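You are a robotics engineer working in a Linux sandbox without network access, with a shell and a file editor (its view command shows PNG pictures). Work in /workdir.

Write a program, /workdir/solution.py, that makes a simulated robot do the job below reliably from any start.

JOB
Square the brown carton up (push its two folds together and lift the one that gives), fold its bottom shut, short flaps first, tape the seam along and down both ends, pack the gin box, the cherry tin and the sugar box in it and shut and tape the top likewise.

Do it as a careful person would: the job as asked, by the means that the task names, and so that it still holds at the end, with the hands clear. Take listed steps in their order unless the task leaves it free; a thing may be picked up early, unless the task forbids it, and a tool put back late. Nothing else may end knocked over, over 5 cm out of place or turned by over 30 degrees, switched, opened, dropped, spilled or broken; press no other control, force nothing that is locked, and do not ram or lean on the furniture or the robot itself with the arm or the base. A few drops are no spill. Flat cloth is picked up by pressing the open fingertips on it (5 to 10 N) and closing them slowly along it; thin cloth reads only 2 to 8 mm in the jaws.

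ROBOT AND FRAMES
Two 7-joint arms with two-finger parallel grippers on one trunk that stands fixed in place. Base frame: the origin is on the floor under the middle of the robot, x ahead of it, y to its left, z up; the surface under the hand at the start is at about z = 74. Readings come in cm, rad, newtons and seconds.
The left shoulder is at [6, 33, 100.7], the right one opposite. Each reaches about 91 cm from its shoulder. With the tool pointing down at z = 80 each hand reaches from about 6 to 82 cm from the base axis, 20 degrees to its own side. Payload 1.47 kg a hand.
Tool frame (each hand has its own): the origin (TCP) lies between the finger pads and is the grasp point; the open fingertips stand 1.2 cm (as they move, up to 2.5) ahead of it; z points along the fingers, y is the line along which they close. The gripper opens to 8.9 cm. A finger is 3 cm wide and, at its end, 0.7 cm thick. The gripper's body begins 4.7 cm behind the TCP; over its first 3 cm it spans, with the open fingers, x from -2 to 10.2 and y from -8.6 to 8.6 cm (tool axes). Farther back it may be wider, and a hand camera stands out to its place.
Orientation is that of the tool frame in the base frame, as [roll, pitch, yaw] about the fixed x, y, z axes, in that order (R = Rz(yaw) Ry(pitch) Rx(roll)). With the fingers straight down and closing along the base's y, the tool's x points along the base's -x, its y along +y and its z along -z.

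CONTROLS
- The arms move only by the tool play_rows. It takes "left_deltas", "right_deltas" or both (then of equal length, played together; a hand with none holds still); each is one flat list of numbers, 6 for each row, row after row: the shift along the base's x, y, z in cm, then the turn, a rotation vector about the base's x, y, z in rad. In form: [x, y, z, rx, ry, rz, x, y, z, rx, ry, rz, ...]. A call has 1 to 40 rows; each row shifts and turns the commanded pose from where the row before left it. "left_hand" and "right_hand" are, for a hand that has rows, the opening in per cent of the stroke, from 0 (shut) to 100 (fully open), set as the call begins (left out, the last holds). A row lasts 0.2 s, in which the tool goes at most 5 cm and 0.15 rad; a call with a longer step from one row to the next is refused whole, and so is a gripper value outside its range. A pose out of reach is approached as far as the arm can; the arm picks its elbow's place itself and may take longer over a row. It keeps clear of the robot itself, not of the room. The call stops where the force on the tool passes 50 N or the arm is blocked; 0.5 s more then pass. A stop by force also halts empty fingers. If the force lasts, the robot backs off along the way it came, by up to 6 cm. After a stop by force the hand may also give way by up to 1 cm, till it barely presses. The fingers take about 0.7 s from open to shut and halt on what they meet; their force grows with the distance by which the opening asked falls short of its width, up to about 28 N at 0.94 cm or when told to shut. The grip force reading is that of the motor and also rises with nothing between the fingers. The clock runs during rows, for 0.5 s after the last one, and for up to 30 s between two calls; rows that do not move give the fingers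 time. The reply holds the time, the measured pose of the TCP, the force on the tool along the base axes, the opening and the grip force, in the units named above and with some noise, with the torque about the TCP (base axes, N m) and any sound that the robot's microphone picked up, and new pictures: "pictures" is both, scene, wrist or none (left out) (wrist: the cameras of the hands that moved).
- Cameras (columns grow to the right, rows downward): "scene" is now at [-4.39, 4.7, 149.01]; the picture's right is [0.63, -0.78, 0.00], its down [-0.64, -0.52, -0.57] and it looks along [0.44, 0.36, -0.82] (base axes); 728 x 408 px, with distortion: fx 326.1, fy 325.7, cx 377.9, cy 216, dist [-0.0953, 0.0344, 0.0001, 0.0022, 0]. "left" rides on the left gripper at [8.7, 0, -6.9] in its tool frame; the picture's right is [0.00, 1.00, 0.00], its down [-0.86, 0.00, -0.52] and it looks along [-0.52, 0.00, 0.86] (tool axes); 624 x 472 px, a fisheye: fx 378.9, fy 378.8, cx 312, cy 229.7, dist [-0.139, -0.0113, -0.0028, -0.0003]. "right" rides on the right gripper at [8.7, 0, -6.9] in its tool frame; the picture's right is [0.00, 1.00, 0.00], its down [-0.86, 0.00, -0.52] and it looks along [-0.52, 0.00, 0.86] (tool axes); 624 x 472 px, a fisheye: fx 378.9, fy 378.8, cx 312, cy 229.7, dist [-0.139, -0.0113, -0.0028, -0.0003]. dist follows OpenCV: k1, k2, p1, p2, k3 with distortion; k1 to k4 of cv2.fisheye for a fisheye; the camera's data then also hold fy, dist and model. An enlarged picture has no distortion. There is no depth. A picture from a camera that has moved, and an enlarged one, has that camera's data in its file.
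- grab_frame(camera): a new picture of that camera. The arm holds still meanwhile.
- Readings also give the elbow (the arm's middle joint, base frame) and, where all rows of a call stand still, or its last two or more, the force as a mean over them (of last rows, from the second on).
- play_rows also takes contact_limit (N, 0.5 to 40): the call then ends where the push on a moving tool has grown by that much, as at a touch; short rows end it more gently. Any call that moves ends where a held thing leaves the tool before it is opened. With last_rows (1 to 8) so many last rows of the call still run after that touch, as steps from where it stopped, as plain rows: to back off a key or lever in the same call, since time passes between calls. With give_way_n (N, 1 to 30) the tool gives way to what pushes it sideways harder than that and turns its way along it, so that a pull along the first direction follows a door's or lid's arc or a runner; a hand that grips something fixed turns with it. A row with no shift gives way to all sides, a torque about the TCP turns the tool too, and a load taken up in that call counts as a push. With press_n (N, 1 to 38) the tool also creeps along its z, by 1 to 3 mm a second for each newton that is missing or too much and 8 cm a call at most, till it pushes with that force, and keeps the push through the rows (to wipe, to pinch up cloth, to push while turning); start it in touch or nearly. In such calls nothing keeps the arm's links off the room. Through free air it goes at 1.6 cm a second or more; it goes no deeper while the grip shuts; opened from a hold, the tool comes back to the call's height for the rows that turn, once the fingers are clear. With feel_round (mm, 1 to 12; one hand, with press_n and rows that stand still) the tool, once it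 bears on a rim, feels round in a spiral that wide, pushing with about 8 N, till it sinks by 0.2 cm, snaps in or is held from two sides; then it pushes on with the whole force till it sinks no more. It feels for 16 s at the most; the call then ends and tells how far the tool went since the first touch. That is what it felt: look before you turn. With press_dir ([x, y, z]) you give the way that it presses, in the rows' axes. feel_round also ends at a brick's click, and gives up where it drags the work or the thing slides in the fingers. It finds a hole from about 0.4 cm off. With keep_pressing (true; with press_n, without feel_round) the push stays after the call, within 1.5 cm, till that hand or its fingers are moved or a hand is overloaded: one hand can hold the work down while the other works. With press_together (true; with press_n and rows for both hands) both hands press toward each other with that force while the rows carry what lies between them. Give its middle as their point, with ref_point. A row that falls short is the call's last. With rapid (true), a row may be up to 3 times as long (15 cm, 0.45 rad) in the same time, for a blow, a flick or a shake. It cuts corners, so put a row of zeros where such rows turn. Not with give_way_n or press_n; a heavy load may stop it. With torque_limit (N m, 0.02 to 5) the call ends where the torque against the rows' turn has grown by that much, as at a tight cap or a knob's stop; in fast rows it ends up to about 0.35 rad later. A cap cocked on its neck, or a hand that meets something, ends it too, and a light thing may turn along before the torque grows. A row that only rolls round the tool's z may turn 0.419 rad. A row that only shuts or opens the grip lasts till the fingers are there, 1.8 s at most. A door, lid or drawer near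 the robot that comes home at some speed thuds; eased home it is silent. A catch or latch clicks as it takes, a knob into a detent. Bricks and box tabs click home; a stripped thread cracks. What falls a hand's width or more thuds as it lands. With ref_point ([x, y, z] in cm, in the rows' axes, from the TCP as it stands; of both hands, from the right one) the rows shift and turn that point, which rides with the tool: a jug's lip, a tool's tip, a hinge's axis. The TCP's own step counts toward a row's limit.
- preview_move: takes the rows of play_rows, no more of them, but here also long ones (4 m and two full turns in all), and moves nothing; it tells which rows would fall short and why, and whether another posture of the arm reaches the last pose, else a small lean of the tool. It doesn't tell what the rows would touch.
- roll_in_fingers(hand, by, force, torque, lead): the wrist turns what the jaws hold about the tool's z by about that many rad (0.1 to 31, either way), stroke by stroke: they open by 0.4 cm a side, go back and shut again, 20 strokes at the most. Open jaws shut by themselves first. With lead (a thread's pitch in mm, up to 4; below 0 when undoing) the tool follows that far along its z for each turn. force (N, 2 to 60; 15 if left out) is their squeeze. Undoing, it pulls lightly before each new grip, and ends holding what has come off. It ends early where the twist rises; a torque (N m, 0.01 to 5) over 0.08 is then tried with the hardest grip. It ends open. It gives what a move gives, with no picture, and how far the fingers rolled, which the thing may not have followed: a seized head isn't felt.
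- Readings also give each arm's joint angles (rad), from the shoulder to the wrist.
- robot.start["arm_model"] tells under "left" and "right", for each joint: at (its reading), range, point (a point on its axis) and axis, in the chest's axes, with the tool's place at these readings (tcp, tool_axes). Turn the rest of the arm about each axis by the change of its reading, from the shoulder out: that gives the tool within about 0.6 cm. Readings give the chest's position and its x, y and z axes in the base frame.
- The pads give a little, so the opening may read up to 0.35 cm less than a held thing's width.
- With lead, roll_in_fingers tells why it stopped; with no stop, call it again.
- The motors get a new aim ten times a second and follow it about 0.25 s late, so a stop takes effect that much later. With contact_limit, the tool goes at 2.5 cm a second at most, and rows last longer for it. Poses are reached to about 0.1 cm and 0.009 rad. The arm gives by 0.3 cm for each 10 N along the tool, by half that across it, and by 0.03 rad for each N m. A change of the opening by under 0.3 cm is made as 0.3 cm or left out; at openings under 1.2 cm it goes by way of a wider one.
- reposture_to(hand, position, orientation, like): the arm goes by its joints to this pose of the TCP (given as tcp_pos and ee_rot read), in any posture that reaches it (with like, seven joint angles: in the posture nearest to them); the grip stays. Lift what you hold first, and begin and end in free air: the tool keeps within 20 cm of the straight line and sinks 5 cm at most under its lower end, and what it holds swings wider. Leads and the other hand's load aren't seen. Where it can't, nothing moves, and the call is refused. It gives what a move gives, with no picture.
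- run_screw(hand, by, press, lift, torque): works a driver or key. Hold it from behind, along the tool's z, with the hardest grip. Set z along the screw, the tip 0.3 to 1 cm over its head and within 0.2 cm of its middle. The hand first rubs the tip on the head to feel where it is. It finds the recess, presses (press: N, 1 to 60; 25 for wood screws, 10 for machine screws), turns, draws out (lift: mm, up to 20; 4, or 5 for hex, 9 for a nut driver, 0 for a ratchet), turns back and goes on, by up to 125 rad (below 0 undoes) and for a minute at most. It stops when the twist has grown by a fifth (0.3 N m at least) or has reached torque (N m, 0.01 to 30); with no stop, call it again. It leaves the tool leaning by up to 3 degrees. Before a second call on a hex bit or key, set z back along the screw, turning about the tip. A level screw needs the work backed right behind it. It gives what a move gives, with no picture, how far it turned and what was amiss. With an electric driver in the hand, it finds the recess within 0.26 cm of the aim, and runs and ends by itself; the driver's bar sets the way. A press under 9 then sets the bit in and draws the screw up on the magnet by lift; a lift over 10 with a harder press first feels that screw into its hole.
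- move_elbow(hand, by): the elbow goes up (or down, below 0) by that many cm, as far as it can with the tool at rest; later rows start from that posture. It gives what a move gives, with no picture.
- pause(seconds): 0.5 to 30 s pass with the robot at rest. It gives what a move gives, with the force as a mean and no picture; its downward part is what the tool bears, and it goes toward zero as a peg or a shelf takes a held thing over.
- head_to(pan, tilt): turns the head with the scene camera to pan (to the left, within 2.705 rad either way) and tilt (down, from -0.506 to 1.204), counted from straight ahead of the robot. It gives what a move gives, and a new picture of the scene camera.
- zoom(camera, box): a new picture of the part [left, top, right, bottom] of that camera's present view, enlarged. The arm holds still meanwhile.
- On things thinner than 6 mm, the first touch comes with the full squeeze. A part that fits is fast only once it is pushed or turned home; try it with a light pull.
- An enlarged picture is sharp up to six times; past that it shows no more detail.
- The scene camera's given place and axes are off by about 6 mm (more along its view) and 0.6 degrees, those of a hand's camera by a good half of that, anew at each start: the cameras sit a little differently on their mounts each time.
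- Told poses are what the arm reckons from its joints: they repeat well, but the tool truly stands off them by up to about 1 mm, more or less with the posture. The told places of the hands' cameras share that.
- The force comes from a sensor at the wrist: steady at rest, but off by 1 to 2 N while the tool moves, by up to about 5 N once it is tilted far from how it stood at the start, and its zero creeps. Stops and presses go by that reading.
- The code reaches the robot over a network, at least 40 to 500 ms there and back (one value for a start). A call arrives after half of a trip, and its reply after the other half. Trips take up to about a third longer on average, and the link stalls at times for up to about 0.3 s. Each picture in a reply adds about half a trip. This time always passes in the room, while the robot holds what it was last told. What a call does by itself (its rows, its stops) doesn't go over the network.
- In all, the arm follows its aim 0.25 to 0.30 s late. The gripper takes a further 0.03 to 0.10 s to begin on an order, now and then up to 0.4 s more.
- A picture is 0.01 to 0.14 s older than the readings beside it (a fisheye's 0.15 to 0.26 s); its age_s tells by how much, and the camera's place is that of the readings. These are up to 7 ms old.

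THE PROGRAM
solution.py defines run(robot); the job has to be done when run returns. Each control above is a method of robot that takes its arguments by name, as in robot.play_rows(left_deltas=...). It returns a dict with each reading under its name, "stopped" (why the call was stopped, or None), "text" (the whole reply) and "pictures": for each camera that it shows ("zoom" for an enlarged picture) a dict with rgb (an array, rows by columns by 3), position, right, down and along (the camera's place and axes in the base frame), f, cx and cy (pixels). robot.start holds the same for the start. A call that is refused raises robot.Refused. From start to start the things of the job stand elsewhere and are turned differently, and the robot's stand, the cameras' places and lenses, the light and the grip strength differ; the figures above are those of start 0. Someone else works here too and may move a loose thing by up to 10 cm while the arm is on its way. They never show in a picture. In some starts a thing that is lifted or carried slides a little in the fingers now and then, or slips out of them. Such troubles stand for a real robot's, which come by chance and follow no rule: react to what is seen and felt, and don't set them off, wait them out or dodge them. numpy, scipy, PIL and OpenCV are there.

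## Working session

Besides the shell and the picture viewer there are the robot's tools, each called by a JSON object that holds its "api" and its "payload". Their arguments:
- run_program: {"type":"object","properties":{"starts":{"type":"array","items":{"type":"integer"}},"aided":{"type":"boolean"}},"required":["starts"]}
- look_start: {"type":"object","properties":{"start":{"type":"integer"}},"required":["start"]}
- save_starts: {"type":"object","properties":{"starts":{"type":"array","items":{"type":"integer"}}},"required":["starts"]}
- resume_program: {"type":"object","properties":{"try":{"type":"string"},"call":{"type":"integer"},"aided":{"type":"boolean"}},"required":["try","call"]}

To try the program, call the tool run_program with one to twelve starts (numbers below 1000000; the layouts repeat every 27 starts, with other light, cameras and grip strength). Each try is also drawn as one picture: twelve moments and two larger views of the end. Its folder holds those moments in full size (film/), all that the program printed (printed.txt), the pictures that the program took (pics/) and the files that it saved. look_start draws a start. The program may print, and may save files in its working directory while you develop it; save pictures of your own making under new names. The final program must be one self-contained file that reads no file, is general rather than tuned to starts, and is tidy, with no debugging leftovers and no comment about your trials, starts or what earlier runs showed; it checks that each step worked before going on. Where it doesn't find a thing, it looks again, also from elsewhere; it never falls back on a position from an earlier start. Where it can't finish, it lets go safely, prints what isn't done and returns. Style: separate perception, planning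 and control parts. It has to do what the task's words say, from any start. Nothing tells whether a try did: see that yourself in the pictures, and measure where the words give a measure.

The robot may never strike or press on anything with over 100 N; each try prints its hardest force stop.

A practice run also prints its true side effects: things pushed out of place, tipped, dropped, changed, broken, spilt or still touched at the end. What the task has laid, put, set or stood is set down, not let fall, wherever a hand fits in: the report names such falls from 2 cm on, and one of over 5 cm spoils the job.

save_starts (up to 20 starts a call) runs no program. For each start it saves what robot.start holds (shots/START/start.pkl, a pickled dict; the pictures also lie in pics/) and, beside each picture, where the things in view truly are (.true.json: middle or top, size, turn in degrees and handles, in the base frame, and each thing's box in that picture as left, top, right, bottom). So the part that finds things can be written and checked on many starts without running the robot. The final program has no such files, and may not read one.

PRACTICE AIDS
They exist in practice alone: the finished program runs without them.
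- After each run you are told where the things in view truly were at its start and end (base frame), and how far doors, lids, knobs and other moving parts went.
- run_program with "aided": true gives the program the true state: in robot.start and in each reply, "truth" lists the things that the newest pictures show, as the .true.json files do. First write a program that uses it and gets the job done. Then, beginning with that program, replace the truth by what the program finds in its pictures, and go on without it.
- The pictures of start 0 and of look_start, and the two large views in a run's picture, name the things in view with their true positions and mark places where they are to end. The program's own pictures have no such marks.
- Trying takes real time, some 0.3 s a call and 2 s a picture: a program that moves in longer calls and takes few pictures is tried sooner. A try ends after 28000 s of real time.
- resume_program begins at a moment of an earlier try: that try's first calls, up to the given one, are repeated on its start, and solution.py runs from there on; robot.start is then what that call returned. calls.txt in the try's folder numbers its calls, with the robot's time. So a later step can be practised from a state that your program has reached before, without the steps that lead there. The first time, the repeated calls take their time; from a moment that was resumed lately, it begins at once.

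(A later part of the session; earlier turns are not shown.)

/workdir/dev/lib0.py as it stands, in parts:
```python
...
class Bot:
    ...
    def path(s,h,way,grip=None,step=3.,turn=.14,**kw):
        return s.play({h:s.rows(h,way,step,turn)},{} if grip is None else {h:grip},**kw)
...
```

View /workdir/pics/a.png

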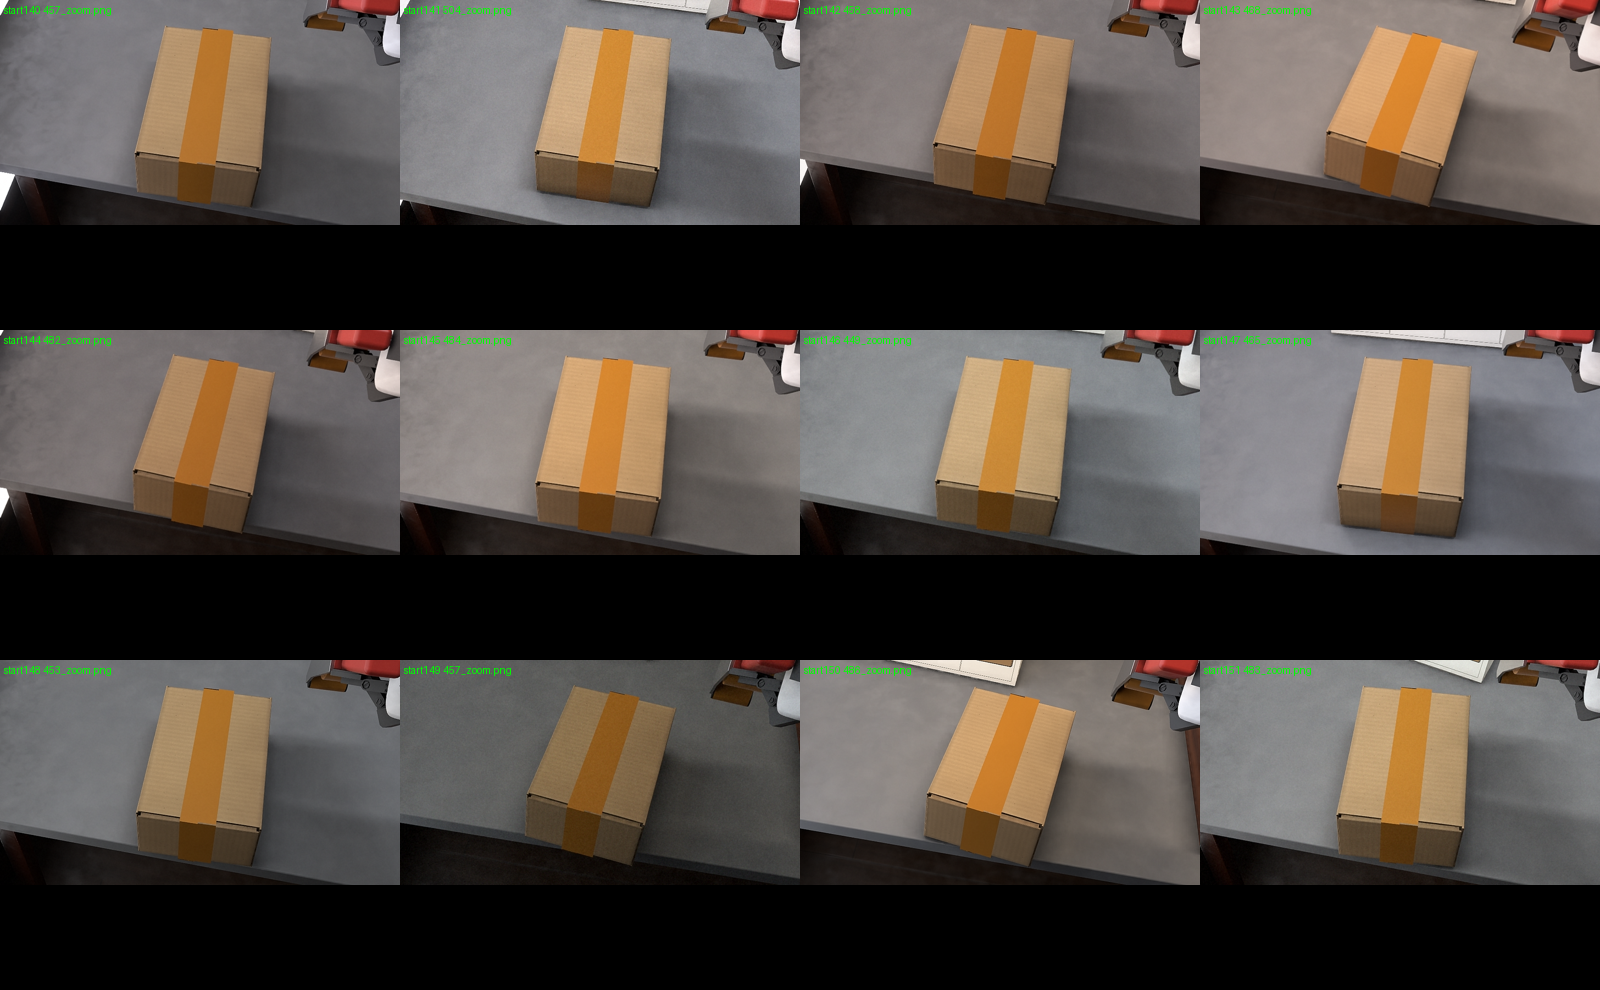

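```bash
cd /workdir && for d in runs/087_*; do echo $d $(ls $d/pics | grep png | sed 's/.png//' | awk -F_ '$1>150 && $1<330' | tr '\n' ' ' | sed 's/_zoom/z/g; s/_right/R/g; s/_left/L/g'); done
```

```text
runs/087_start140 151z 162R 209z 210z 222R 223z 227z 235z 242z 250z 253z 257L 263z 269L 271z 274L 280z 286L 288z 291L 302L 308z 314L 317z 325z 328z
runs/087_start141 155z 158z 168z 171R 184R 192z 205R 249z 250z 256R 257z 261z 268z 276z 284z 287z 290L 297z 302L 304z 310L 319z 322L 329z
runs/087_start142 155z 166R 206z 207z 218R 219z 224z 232z 241z 248z 252z 256L 270L 276z 282L 285z 290L 296z 302L 304z 307L 313z 319L 322z 329z
runs/087_start143 157z 170R 209z 210z 223R 224z 230z 238z 244z 252z 255z 259L 274L 280z 286L 288z 291L 297z 303L 305z 308L 316z 322L 326z
runs/087_start144 157z 171R 211z 212z 225R 226z 231z 239z 245z 253z 257z 261L 268z 274L 276z 280L 287z 292L 294z 297L 304z 309L 313z 320z 323z
runs/087_start145 153z 165R 211z 212z 226R 227z 230z 239z 247z 255z 259z 262L 271z 274L 276z 280L 286z 292L 294z 297L 303z 309L 311z 314L 328L
runs/087_start146 158z 169R 209z 210z 222R 223z 227z 235z 243z 252z 255z 259L 265z 271L 273z 276L 283z 288L 290z 293L 300z 305L 309z 316z 319z 326z
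runs/087_start147 153R 165R 173z 188R 228z 229z 241R 242z 245z 253z 261z 269z 274z 278L 284z 290L 292z 295L 301z 307L 309z 312L 319z 324L 328z
runs/087_start148 158z 171R 215z 216z 228R 229z 232z 240z 249z 256z 260z 263L 269z 275L 277z 280L 286z 292L 294z 297L 304z 309L 313z 320z 323z
runs/087_start149 154z 170R 213z 214z 228R 229z 234z 242z 249z 257z 260z 264L 270z 276L 278z 281L 287z 293L 295z 298L 305z 310L 313z 321z 326z
runs/087_start150 157z 170R 213z 214z 228R 229z 234z 242z 249z 256z 260z 263L 279z 282L 284z 287L 294z 299L 301z 304L 311z 316L 319z 322L
runs/087_start151 154z 165R 210z 211z 223R 224z 228z 236z 244z 252z 259z 262L 268z 274L 276z 279L 285z 291L 293z 296L 303z 308L 312z 319z 322z 329z
```

```bash
cd /workdir && cat > dev/last12b.py <<'E'
import glob,sys,os
from PIL import Image, ImageDraw
def sheet(files,out):
    W=4; o=Image.new('RGB',(400*W,226*((len(files)+W-1)//W)))
    for i,f in enumerate(files):
        im=Image.open(f).convert('RGB'); im.thumbnail((400,225))
        ImageDraw.Draw(im).text((4,4),f.split('/')[1][-8:]+' '+f[-12:-4],fill=(0,255,0)); o.paste(im,(400*(i%W),226*(i//W)))
    o.save(out)
A=[];B=[]
for d in sorted(glob.glob(sys.argv[1])):
    z=sorted(glob.glob(d+'/pics/*_zoom.png')); n=[int(os.path.basename(f)[:3]) for f in z]
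    i=next(i for i in range(len(n)-1) if n[i]>195 and n[i+1]==n[i]+1)
    A.append(z[i+1])
    L=min(k for k in [int(os.path.basename(f)[:3]) for f in glob.glob(d+'/pics/*_left.png')] if k>n[i])
    B.append(max(f for f,k in zip(z,n) if k<L))
sheet(A,'pics/a.png'); sheet(B,'pics/b.png')
E
python3 dev/last12b.py 'runs/087_*'
```

```text
(no output)
```

View /workdir/pics/a.png

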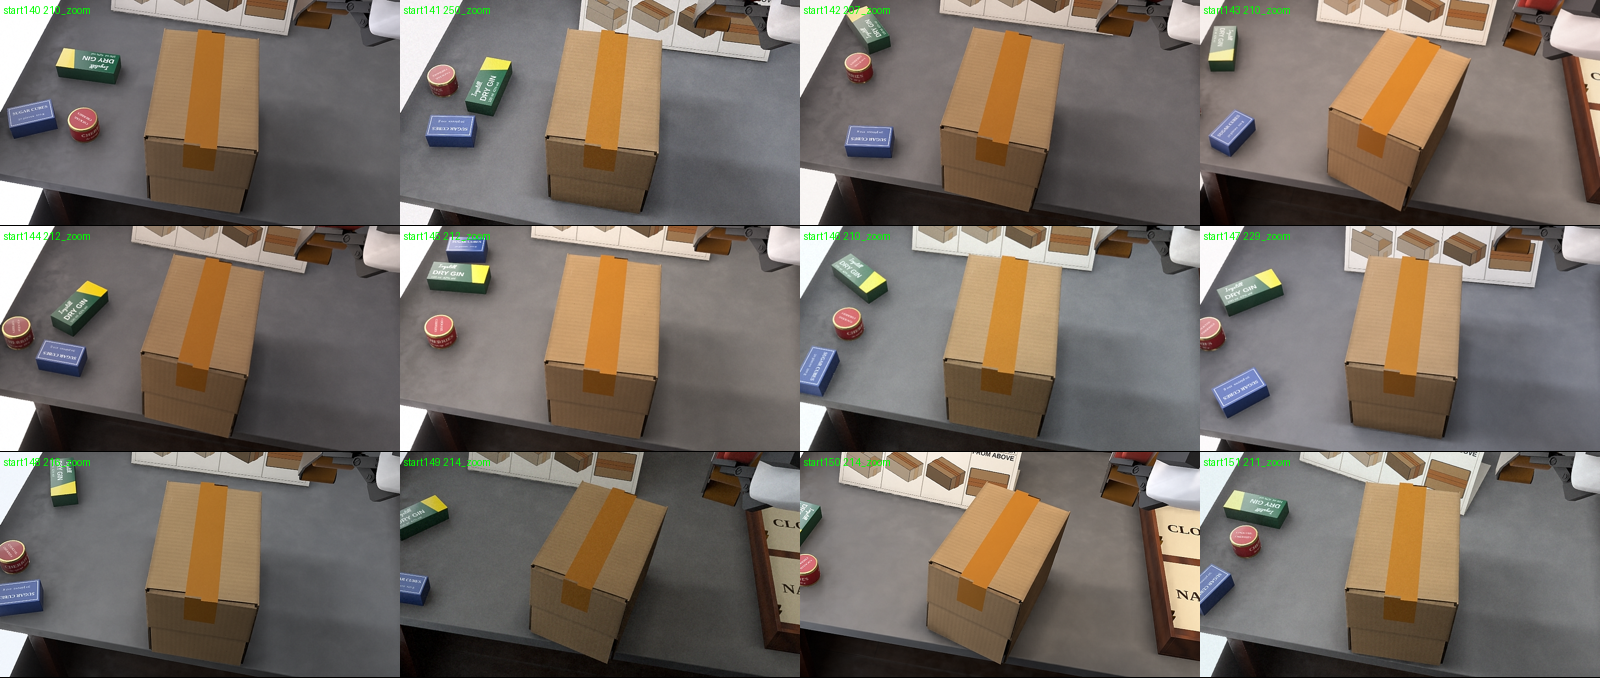

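View /workdir/pics/b.png

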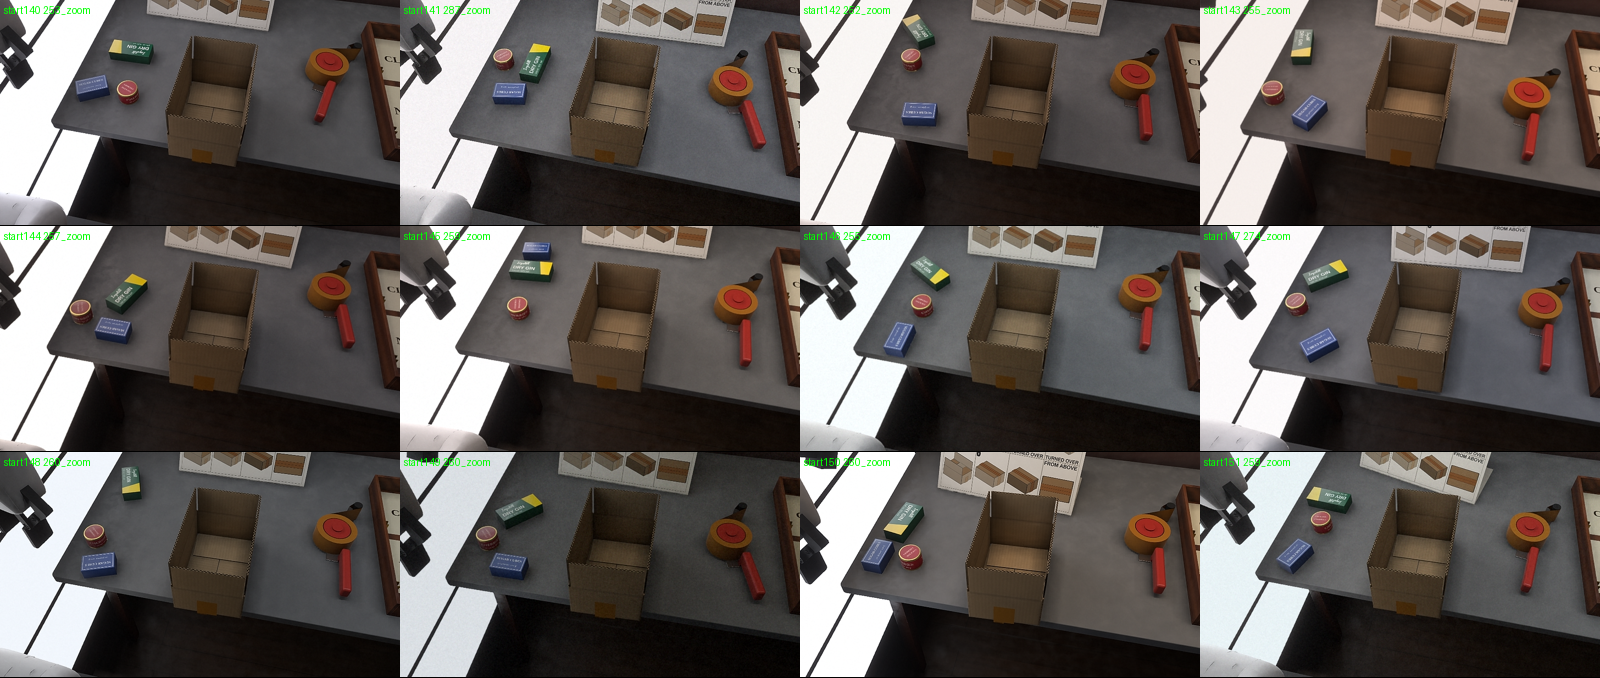

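```bash
cd /workdir && sed -n 1,560p solution.py
```

```text
"""Make up a flat carton, tape its bottom, pack three goods in it, and tape its top.

Parts: geometry, perception (pictures to poses), planning (poses and arm postures),
control (moves and touches) and the job's steps. Lengths in cm, forces in N, base frame.
"""
import re
from contextlib import suppress
from dataclasses import dataclass
from functools import partial
from itertools import cycle

import cv2
import numpy as np
from scipy import ndimage, optimize
from scipy.spatial.transform import Rotation

# ================================================================ geometry

X, Y, Z = np.eye(3)
HANDS = ('left', 'right')
TABLE = 74.0


class Trouble(Exception):
    """A step cannot be carried out, or did not work."""


class Refusal(Trouble):
    """The robot has refused a call, and nothing has moved."""


def unit(v):
    v = np.asarray(v, float)
    return v / np.linalg.norm(v)


def cos(degrees):
    return np.cos(np.radians(degrees))


def sin(degrees):
    return np.sin(np.radians(degrees))


def turn(axis, degrees):
    return Rotation.from_rotvec(unit(axis) * np.radians(degrees)).as_matrix()


def rotvec(matrix):
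    return Rotation.from_matrix(matrix).as_rotvec()


def heading(degrees):
    return np.array([cos(degrees), sin(degrees), 0.0])


def bearing(v):
    return float(np.degrees(np.arctan2(v[1], v[0])))


def wrap(degrees, period=360.0):
    return (degrees + period / 2) % period - period / 2


def at_height(p, z):
    return np.array([p[0], p[1], z])


def frame(z, x):
    """Tool axes with the fingers along z and the camera's side toward x."""
    z = unit(z)
    x = unit(np.asarray(x, float) - z * np.dot(x, z))
    return np.column_stack([x, np.cross(z, x), z])


def shifted(pose, by):
    return pose[0] + by, pose[1]


def backed(pose, by):
    """The pose drawn back along its fingers."""
    return shifted(pose, -pose[1][:, 2] * by)


def between(a, b, share):
    spin = Rotation.from_rotvec(rotvec(b[1] @ a[1].T) * share).as_matrix()
    return a[0] + (b[0] - a[0]) * share, spin @ a[1]


def gap(a, b):
    """Distance (cm) and angle (rad) between two poses."""
    return np.linalg.norm(b[0] - a[0]), np.linalg.norm(rotvec(b[1] @ a[1].T))


# ================================================================ perception

class View:
    """A picture with its camera. fix (shift, turn; in the mount's axes) corrects the camera's told place;
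    edges are the x of the table's front edge and the y of its left one."""

    def __init__(self, picture, fix, edges, mount=None):
        self.rgb = cv2.GaussianBlur(picture['rgb'].astype(np.float32), (0, 0), 0.7)
        axes = np.array([picture[k] for k in ('right', 'down', 'along')], float).T
        self.mount = axes if mount is None else mount
        self.place = np.array(picture['position'], float) + self.mount @ fix[:3]
        self.axes = Rotation.from_rotvec(self.mount @ fix[3:]).as_matrix() @ axes
        self.focal = np.array([picture['f'], picture.get('fy', picture['f'])])
        self.middle = np.array([picture['cx'], picture['cy']]) - 0.5
        self.dist, self.fisheye = picture.get('dist'), picture.get('model') == 'fisheye'
        self.front, left = edges
        table = plane(self.front + np.arange(2, 47, 0.5), left - np.arange(2, 81, 0.5), TABLE)
        self.grey = table_grey(self.colours(table))

    def project(self, points):
        x, y, z = np.moveaxis((np.asarray(points, float) - self.place) @ self.axes, -1, 0)
        k = self.dist
        if self.fisheye:
            r = np.hypot(x, y) + 1e-9
            t = np.arctan2(r, z)
            scale = np.where(t < 1.0, t * np.polyval([k[3], k[2], k[1], k[0], 1], t * t), 9) / r
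            u, v = x * scale, y * scale
        else:
            u, v = x / np.maximum(z, 1e-3), y / np.maximum(z, 1e-3)
            if k is not None:
                r2 = u * u + v * v
                g = np.polyval([k[4], k[1], k[0], 1], r2)
                u, v = (u * g + 2 * k[2] * u * v + k[3] * (r2 + 2 * u * u),
                        v * g + k[2] * (r2 + 2 * v * v) + 2 * k[3] * u * v)
        return np.stack([u, v], -1) * self.focal + self.middle

    def at_level(self, points, z):
        """Where the lines of sight through the points reach the height z."""
        sight = points - self.place
        return self.place + sight * ((z - self.place[2]) / sight[..., 2:])

    def colours(self, points):
        """The colours at a grid of points; NaN outside the picture."""
        pixels = np.clip(self.project(points), -9, 9999).astype(np.float32)
        return cv2.remap(self.rgb, pixels[..., 0], pixels[..., 1], cv2.INTER_LINEAR, borderValue=(np.nan,) * 3)


def plane(xs, ys, z):
    return np.stack([*np.meshgrid(xs, ys, indexing='ij'), np.full((len(xs), len(ys)), z)], -1)


def table_grey(colours):
    """The table's colour: the commonest of the nearly colourless ones."""
    c = colours.reshape(-1, 3)
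    c = c[np.isfinite(c[:, 0])]
    c = c[(c.min(1) > 0.72 * c.max(1)) & (c.max(1) > 40) & (c.max(1) < 215)]
    if len(c) < 50:
        return np.full(3, 110.0)
    return np.median(c, 0)


def shades(colours, grey):
    """Hue (degrees), saturation and brightness, all against the table's grey."""
    return np.moveaxis(cv2.cvtColor(np.nan_to_num(colours / grey).astype(np.float32), cv2.COLOR_RGB2HSV), -1, 0)


def block(size, centre):
    signs = np.array([[i, j, k] for i in (-1, 1) for j in (-1, 1) for k in (-1, 1)])
    return np.asarray(centre, float) + signs * np.asarray(size) / 2


def drum(radius, height, centre):
    return np.array([centre + heading(a) * radius + Z * s * height / 2 for a in range(0, 360, 18) for s in (-1, 1)])


@dataclass
class Spot:
    """Where a thing stands on the table; its own x axis points along yaw (degrees)."""
    x: float
    y: float
    yaw: float

    @property
    def foot(self):
        return np.array([self.x, self.y, TABLE])

    @property
    def along(self):
        return heading(self.yaw)

    @property
    def across(self):
        return heading(self.yaw + 90)

    def world(self, points):
        return self.foot + np.asarray(points, float) @ np.array([self.along, self.across, Z])

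    def local(self, points):
        return (points - self.foot) @ np.array([self.along, self.across, Z]).T

    def toward(self, other, share):
        return Spot(self.x + (other.x - self.x) * share, self.y + (other.y - self.y) * share,
                    self.yaw + (other.yaw - self.yaw) * share)

    def distance(self, other):
        return float(np.hypot(self.x - other.x, self.y - other.y))


@dataclass(eq=False)
class Shape:
    """A thing's convex parts in its own frame, and its colours: (hue from, hue to, saturation from, to)."""
    parts: list
    colours: list
    period: float = 180.0

    @property
    def points(self):
        return np.vstack(self.parts)

    def likeness(self, colours, grey):
        """From 1 where a pixel has the thing's colour to -1 where it has not; 0 where it is too dark to tell."""
        hue, saturation, value = shades(colours, grey)
        like = np.full(hue.shape, -1.0, np.float32)
        for low, high, pale, deep in self.colours:
            inside = ((high - low) / 2 - np.abs(wrap(hue - (low + high) / 2))) / 4
            like = np.maximum(like, np.minimum.reduce([inside, (saturation / pale - 1) * 2, (deep - saturation) * 20]))
        return np.minimum(like, 1) * np.clip((value - 0.22) / 0.15, 0, 1)


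class Gun(Shape):
    """The tape gun in one of its stances: with its axes, and its handle's middle that high over the table."""

    def __init__(self, axes, height, parts):
        super().__init__([part @ axes.T + Z * height for part in parts], [TAPE, RED], 360)
        self.axes, self.height = axes, height


CARD, TAPE, RED = (18, 48, 0.24, 0.85), (20, 45, 0.56, 2), (-20, 14, 0.4, 2)
GOODS = {'gin box': (12.5, 5.5, 3.4), 'sugar box': (8.5, 5.0, 3.5), 'cherry tin': (5.6, 5.6, 4.0)}
GUN, ROLL = 'tape gun', np.array([12.95, 2.57, 0.35])    # places on the gun count from its handle's middle
HUB, HUB_RADIUS = np.array([12.7, 2.57, 2.75]), 3.63     # the top of the roll's hub
GUN_PARTS = [drum(5.3, 4.8, ROLL), block((13, 2.0, 3.0), (0.3, 0, 0))]
LEAD = np.vstack([drum(1.1, 4.8, place) for place in ((17.5, 3.5, 0.35), (23.6, -3.3, 0.35))])    # tape to the roller
# On the gun's wrong side, a steel plate hides all but the handle and a segment of the roll.
WRONG_SIDE_PARTS = [GUN_PARTS[0][GUN_PARTS[0][:, 1] > 3.3], block((11.6, 2.0, 3.0), (-0.4, 0, 0))]
LYING_FLAT = RIGHT_SIDE_UP, UPTURNED = Gun(np.eye(3), 2.9, GUN_PARTS), Gun(turn(X, 180), 2.8, WRONG_SIDE_PARTS)
ON_EDGE = (Gun(turn(Y, -7) @ turn(X, 90), 1.8, WRONG_SIDE_PARTS),        # standing on its handle and its roller
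           Gun(turn(Y, -20) @ turn(X, -90), 3.2, GUN_PARTS + [LEAD]))    # standing on its handle and its roll
ROLL_ALONE = Shape([drum(5.3, 4.8, Z * 3.25)], [TAPE, RED], 1)
SHAPES = {
    'gin box': Shape([block(GOODS['gin box'], Z * 1.7)], [(80, 190, 0.09, 2), (42, 84, 0.2, 2)]),
    'sugar box': Shape([block(GOODS['sugar box'], Z * 1.75)], [(205, 250, 0.2, 2)]),
    'cherry tin': Shape([drum(2.8, 4.0, Z * 2)], [(-35, 20, 0.18, 2), (14, 45, 0.3, 2)], 1),
    GUN: RIGHT_SIDE_UP,
}

FOLD, WALL = 20.0, 16.0                           # from the flat carton's middle to each fold; a short wall's length
LONG, SHORT, FLAP, SKIN = 12.2, 8.2, 8.0, 0.18    # middle to the end and side walls, a flap, half the card
SHORT_HINGE, LONG_HINGE = 4.7, 5.1                # from the carton's middle toward an open end
# Where the carton's long axis, short axis and the end being worked on point, as seen from its spot.
LYING, CROSSWISE = np.array([Y, -Z, -X]).T, np.array([Y, -X, Z]).T
LENGTHWISE, ON_END = np.eye(3), np.array([Z, Y, -X]).T
# How far an end's flaps are bent inward: the left and the right short one, the left and the right long one.
OPEN, SHORTS_FOLDED, ONE_LONG_FOLDED = (0, 0, 0, 0), (90, 90, 0, 0), (90, 90, 0, 49)
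FOLDED, SHUT = (90, 90, 49, 49), (90, 90, 90, 90)


class Sleeve(Shape):
    """The carton before it is square, with its short walls raised by the angle. Its spot is where it would lie flat."""

    def __init__(self, angle):
        rise = WALL * np.array([0, -cos(angle), sin(angle)])
        wall = block((26.1, 2 * FOLD - WALL, 0.35), (0, WALL / 2, 0.28))
        super().__init__([np.vstack([wall, wall + rise])], [CARD])
        self.angle = angle


FLAT = Sleeve(2)


class Carton(Shape):
    """The squared carton in a stance, with the flaps of the end being worked on and those of its other end."""

    def __init__(self, stance, flaps, other_flaps):
        parts = [block((2 * (LONG + SKIN), 2 * (SHORT + SKIN), 2 * LONG_HINGE), np.zeros(3))]
        walls = [(X * side * LONG, Y * SHORT, SHORT_HINGE) for side in (1, -1)]
        walls += [(Y * side * SHORT, X * LONG, LONG_HINGE) for side in (1, -1)]
        for end, angles in ((Z, flaps), (-Z, other_flaps)):
            for (wall, edge, hinge), angle in zip(walls, angles):
                out = unit(wall)
                reach, face = end * cos(angle) - out * sin(angle), end * sin(angle) + out * cos(angle)
                parts.append(wall + end * hinge + reach * FLAP / 2
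                             + block((2, FLAP, 2 * SKIN), np.zeros(3)) @ np.array([edge, reach, face]))
        parts = [part @ stance.T for part in parts]
        self.height = -min(part[:, 2].min() for part in parts)
        super().__init__([part + Z * self.height for part in parts], [CARD])
        self.stance, self.flaps, self.other_flaps = stance, flaps, other_flaps
        self.half = np.abs(stance) @ (LONG, SHORT, LONG_HINGE)
        self.top = self.height + LONG_HINGE + SKIN    # of the shut flaps

    def middle(self, spot):
        return spot.foot + Z * self.height

    def with_flaps(self, flaps):
        return Carton(self.stance, flaps, self.other_flaps)


class Outline:
    """Compares a shape's outline with what one picture shows round a spot."""

    def __init__(self, view, shape, near, reach, hidden):
        points = shape.points
        self.shape, self.view, self.eye = shape, view, view.place
        self.middle = near.world((points.min(0) + points.max(0)) / 2)
        self.axes = frame(self.middle - self.eye, Y if abs(unit(self.middle - self.eye)[1]) < 0.8 else X)
        self.depth = np.linalg.norm(self.middle - self.eye)
        half = 0.62 * np.linalg.norm(np.ptp(points, axis=0)) + reach
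        self.size = 280
        self.scale = self.size / 2 / half
        steps = (np.arange(self.size) - self.size / 2) / self.scale
        self.grid = self.middle + steps[None, :, None] * self.axes[:, 0] + steps[:, None, None] * self.axes[:, 1]
        colours = view.colours(self.grid)
        self.like = shape.likeness(colours, view.grey)
        discs = np.zeros(self.like.shape, np.uint8)
        for centre, radius in zip(hidden.centres, hidden.radii) if hidden else ():
            depth = (centre - self.eye) @ self.axes[:, 2]
            if radius < depth < self.depth:
                cv2.circle(discs, tuple(self.pixels(centre).astype(int).tolist()),
                           int(radius * self.scale * self.depth / depth), 1, -1)
        self.hidden = ((discs > 0) & (self.like < 0)) | np.isnan(colours[..., 0])
        floor = view.at_level(self.grid, TABLE)[..., 0] < view.front - 1
        self.like[self.hidden | (floor & (self.like > 0))] = 0

    def pixels(self, points):
        p = (points - self.eye) @ self.axes
        return p[..., :2] / np.maximum(p[..., 2:], 1.0) * self.depth * self.scale + self.size / 2

    def mask(self, spot):
        mask = np.zeros(self.like.shape, np.uint8)
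        for part in self.shape.parts:
            hull = cv2.convexHull((self.pixels(spot.world(part)) * 16).round().astype(np.int32))
            cv2.fillConvexPoly(mask, hull, 255, cv2.LINE_AA, 4)
        return mask

    def score(self, spot):
        return float(self.mask(spot).ravel() @ self.like.ravel()) / 255 / self.scale ** 2

    def quality(self, spot):
        """The share of the outline's inside that has the thing's colour, less that of a rim round it."""
        mask = self.mask(spot) > 127
        rim = ndimage.binary_dilation(mask, iterations=max(2, int(self.scale))) & ~ndimage.binary_dilation(mask)
        seen = np.abs(self.like) > 0.3
        if (mask & seen).sum() < 0.3 * mask.sum() or not (rim & seen).any():
            return 0.0
        return float((self.like[mask & seen] > 0).mean() - 0.5 * (self.like[rim & seen] > 0).mean())

    def best_shift(self, spot, reach):
        """The spot moved, by up to reach, to where its outline holds most of the thing's colour."""
        mask = (self.mask(spot) / 255).astype(np.float32)
        sums = cv2.filter2D(self.like, -1, mask, anchor=(self.size // 2,) * 2, borderType=cv2.BORDER_CONSTANT)
        moves = (self.view.at_level(self.grid, self.middle[2]) - self.middle)[..., :2]
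        sums[np.linalg.norm(moves, axis=-1) > reach] = -np.inf
        dx, dy = moves[np.unravel_index(np.argmax(sums), sums.shape)]
        return Spot(spot.x + dx, spot.y + dy, spot.yaw)


@dataclass
class Match:
    shape: Shape
    spot: Spot
    quality: float    # 1 where the outline fits perfectly
    cover: float      # how much of the picture it explains
    hidden: float     # the share of the outline that is behind the arms or outside the picture
    kept: float       # the cover at the spot where the search began, as a share of that at this one

    def weight(self):
        return self.cover * (1 + self.quality)


def fit(view, shape, near, reach, swing, hidden=None):
    """The spot within reach (cm) and swing (degrees) of near at which the shape explains the view best."""
    wide, swing = Outline(view, shape, near, reach, hidden), min(swing, shape.period / 2)
    spot = max((wide.best_shift(Spot(near.x, near.y, near.yaw + a), reach)
                for a in np.linspace(-swing, swing, 2 * int(swing / 9) + 1)), key=wide.score)
    for scale in (1.0, 0.3):
        outline, start = Outline(view, shape, spot, 2.0, hidden), np.array([spot.x, spot.y, spot.yaw])
        simplex = start + np.vstack([np.zeros(3), np.diag([1, 1, 5])]) * scale
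        spot = Spot(*optimize.minimize(lambda v: -outline.score(Spot(*v)), start, method='Nelder-Mead',
                                       options=dict(initial_simplex=simplex, xatol=0.02, fatol=0.01)).x)
    return Match(shape, spot, outline.quality(spot), cover=outline.score(spot) / outline.depth ** 2,
                 hidden=np.average(outline.hidden, weights=outline.mask(spot) + 1e-6),
                 kept=wide.score(near) / max(wide.score(spot), 1))


def share_seen(view, name, spot, height):
    """The share of a good's top that shows its colours, if it stands at the spot, that high over the table."""
    length, width, tall = GOODS[name]
    top = plane(np.linspace(-0.35, 0.35, 12) * length, np.linspace(-0.35, 0.35, 12) * width, height + tall)
    colours = Shape([], SHAPES[name].colours[:1])
    return float((colours.likeness(view.colours(spot.world(top)), view.grey) > 0).mean())


def taped_share(view, shape, spot):
    """The shares of the seam, and of the near wall just under it, that are deeper in colour than the card beside."""
    def share(track):
        points = spot.world([[(along, across, z) for across in (-6, -5, 5, 6, -1, 0, 1)] for along, z in track])
        saturation = shades(view.colours(points), view.grey)[1]
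        return float((np.median(saturation[:, 4:], 1) - np.median(saturation[:, :4], 1) > 0.08).mean())
    return (share([(along, shape.top) for along in range(-11, 12, 2)]),
            share([(-LONG - SKIN, shape.top - depth) for depth in (1.5, 2.2, 2.9, 3.6)]))


def hub_offset(view, handle, axes):
    """How far off (cm) the red hub in the tape roll is seen, if the gun has this handle place and these axes."""
    rims = np.array([[HUB + heading(angle) * (HUB_RADIUS + off) for angle in range(0, 360, 10)]
                     for off in (-0.7, -0.3, -0.1, 0.1, 0.3, 0.7)])

    def contrast(offset):
        red, green, blue = np.moveaxis(view.colours(handle + (rims + offset) @ axes.T), -1, 0)
        yellow = (green - blue) / (red + 5)
        return np.nansum(yellow[3:] - yellow[:3])
    rough = max((np.array([x, 0, z]) for x in np.arange(-3, 3.1, 0.5) for z in np.arange(-5, 2.1, 0.5)), key=contrast)
    return optimize.minimize(lambda offset: -contrast(offset), rough, method='Nelder-Mead',
                             options=dict(initial_simplex=rough + 0.4 * np.eye(4, 3), xatol=0.02)).x


def depth_error(view, gun):
    """How much nearer to the lying tape gun the camera is than it is told to be, by the size of the hub."""
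    axes = turn(Z, gun.yaw)
    return -(axes @ hub_offset(view, gun.world(Z * RIGHT_SIDE_UP.height), axes)) @ view.axes[:, 2]


@dataclass
class Room:
    front: float     # x of the table's front edge
    left: float      # y of the table's left edge; the window stands just beyond it
    leaflet: Spot    # the middle of the foot of the leaflet, which stands at the back

    @property
    def back(self):
        return self.leaflet.x - LEAFLET * abs(sin(self.leaflet.yaw))


LEAFLET = 22.0    # half its width


def largest(mask):
    labels = ndimage.label(mask)[0]
    return labels == 1 + np.argmax(np.bincount(labels.ravel(), minlength=2)[1:])


def find_room(view):
    """The table's front and left edges and the foot of the leaflet, from the head camera."""
    xs, ys = np.arange(12, 112, 0.25), np.arange(-40, 75, 0.25)
    _, saturation, value = shades(view.colours(plane(xs, ys, TABLE)), view.grey)
    table = largest(ndimage.binary_opening((saturation < 0.14) & (value > 0.72) & (value < 1.45), iterations=2))
    if table.sum() < 15000:
        raise Trouble('the table is not to be seen')
    front = float(np.percentile(xs[table.argmax(0)][table.any(0)], 25))
    rows = table[(xs > front + 2) & (xs < front + 45)]
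    left = float(np.percentile(ys[::-1][rows[:, ::-1].argmax(1)][rows.any(1)], 75))
    paper = (saturation < 0.25) & (value > 1.4) & (xs[:, None] > front + 25) & (ys < left - 6) & (ys > left - 80)
    paper = largest(ndimage.binary_opening(paper))
    if paper.sum() < 600:
        raise Trouble('the back of the table is not to be seen')
    edge = np.column_stack([xs[paper.argmax(0)], ys])[paper.any(0)]

    def foot(yaw):
        depth = edge @ heading(yaw)[:2]
        return edge[depth < np.percentile(depth, 5) + 0.6]
    yaw = max(range(-30, 31), key=lambda yaw: len(foot(yaw)))
    return Room(front, left, Spot(*(foot(yaw).min(0) + foot(yaw).max(0)) / 2, yaw))


def search(view, shape, xs, ys):
    """Where, within the given stretch of the table, the shape's main part shows best by its main colour."""
    part = shape.parts[0]
    size, middle = np.ptp(part, axis=0), part.mean(0)
    xs, ys = np.arange(*xs, 0.4), np.arange(*ys, 0.4)
    like = Shape([part], shape.colours[:1]).likeness(view.colours(plane(xs, ys, TABLE + middle[2])), view.grey)
    like = ndimage.gaussian_filter(like, size[:2].min() / 0.4 / 3, mode='constant', cval=-1)
    i, j = np.unravel_index(np.argmax(like), like.shape)
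    return Spot(xs[i] - middle[0], ys[j] - middle[1], 0.0)


def middle_of(name, spot):
    return spot.world(SHAPES[name].points.mean(0))


def search_handle(view, room):
    """The middle and the line of the reddest bar on the table."""
    xs, ys = np.arange(room.front - 12, room.front + 55, 0.5), np.arange(room.left - 100, room.left - 20, 0.5)
    red = np.nan_to_num(view.colours(plane(xs, ys, TABLE + 3)) / view.grey) @ (1, -2, 1)
    offsets, yaws, sums = plane(*[np.arange(-7, 7.1, 0.5)] * 2, 0), range(0, 180, 10), []
    for yaw in yaws:
        along, across = np.abs(offsets @ heading(yaw)), np.abs(offsets @ heading(yaw + 90))
        bar, sides = (along < 5.5) & (across < 1), (along < 5.5) & (across > 2.3) & (across < 3.5)
        sums.append(cv2.filter2D(red, -1, bar / bar.sum() - sides / sides.sum()))
    k, i, j = np.unravel_index(np.argmax(sums), np.shape(sums))
    return Spot(xs[i], ys[j], yaws[k])


def find_gun(view, room, stances):
    """Searches for the tape gun, which may be in any of the stances and any way round."""
    bar = search_handle(view, room)
    ways_round = [Spot(bar.x, bar.y, wrap(bar.yaw + half_turn)) for half_turn in (0, 180)]
    on_table = [spot for spot in ways_round if spot.world(X * ROLL[0])[0] > room.front + 1] or ways_round
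    return max((fit(view, stance, spot, *((8, 20) if stance in ON_EDGE else (3, 10)))
                for stance in stances for spot in on_table), key=Match.weight)


def find_good(view, name, room, further=0):
    """Searches for a good on the left of the table, or so much further in."""
    near = search(view, SHAPES[name], (room.front, room.front + 50), (room.left - 42 - further, room.left))
    return fit(view, SHAPES[name], near, 6, 90)


def find_roll(view, room, carton):
    """Searches for the tape gun by its roll alone; its handle is taken to be out of sight at the carton."""
    match = fit(view, ROLL_ALONE, search_handle(view, room), 8, 0)
    yaw = bearing(match.spot.foot - carton.foot)
    match.spot = Spot(*(match.spot.foot - heading(yaw) * ROLL[0])[:2], yaw)
    return match


def calibrate(sightings, depth_errors):
    """The cameras' mount errors, from (camera, view, thing, point) sightings of the same things,
    and from measures of the right camera's error along its view."""
    cameras, things = ('scene',) + HANDS, sorted({s[2] for s in sightings})
    spread = np.array([[0.6] * 3 + [0.011] * 3] + [[0.3, 0.3, 0.45] + [0.006] * 3] * 2)

    def misses(v):
        fixes, places = v[:18].reshape(3, 6) * spread, v[18:].reshape(-1, 2)
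        out = []
        for camera, view, thing, point in sightings:
            fix = fixes[cameras.index(camera)]
            eye = view.place + view.mount @ fix[:3]
            ray = Rotation.from_rotvec(view.mount @ fix[3:]).apply(point - view.place)
            miss = ((eye + ray * (point[2] - eye[2]) / ray[2])[:2] - places[things.index(thing)]) / 0.15
            out.append(miss / (1 + miss @ miss / 4) ** 0.25)
        return np.concatenate(out + [(fixes[2, 2] - np.array(depth_errors)) / 0.08, v[:18]])

    first = {thing: point[:2] for _, _, thing, point in sightings}
    found = optimize.least_squares(misses, np.concatenate([np.zeros(18)] + [first[thing] for thing in things]))
    return dict(zip(cameras, found.x[:18].reshape(3, 6) * spread))


class Eyes:
    """Takes pictures, with the cameras' mount errors taken out."""

    def __init__(self, robot):
        self.robot = robot
        self.fix = {camera: np.zeros(6) for camera in ('scene',) + HANDS}
        self.wide, self.edges = None, (38.0, 46.0)    # till the table has been found
        self.head_poses = cycle([(0.2, 0.9), (0.4, 0.8), (0.0, 1.0)])

    def turn_head(self):
        """Points the head at the table, each time a little differently."""
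        pan, tilt = next(self.head_poses)
        self.wide = self.robot.head_to(pan=pan, tilt=tilt)['pictures']['scene']

    def head(self, points=None):
        """What the head camera sees now; enlarged round the points, if any are given."""
        if points is None:
            self.wide = self.robot.grab_frame(camera='scene')['pictures']['scene']
        wide = View(self.wide, self.fix['scene'], self.edges)
```

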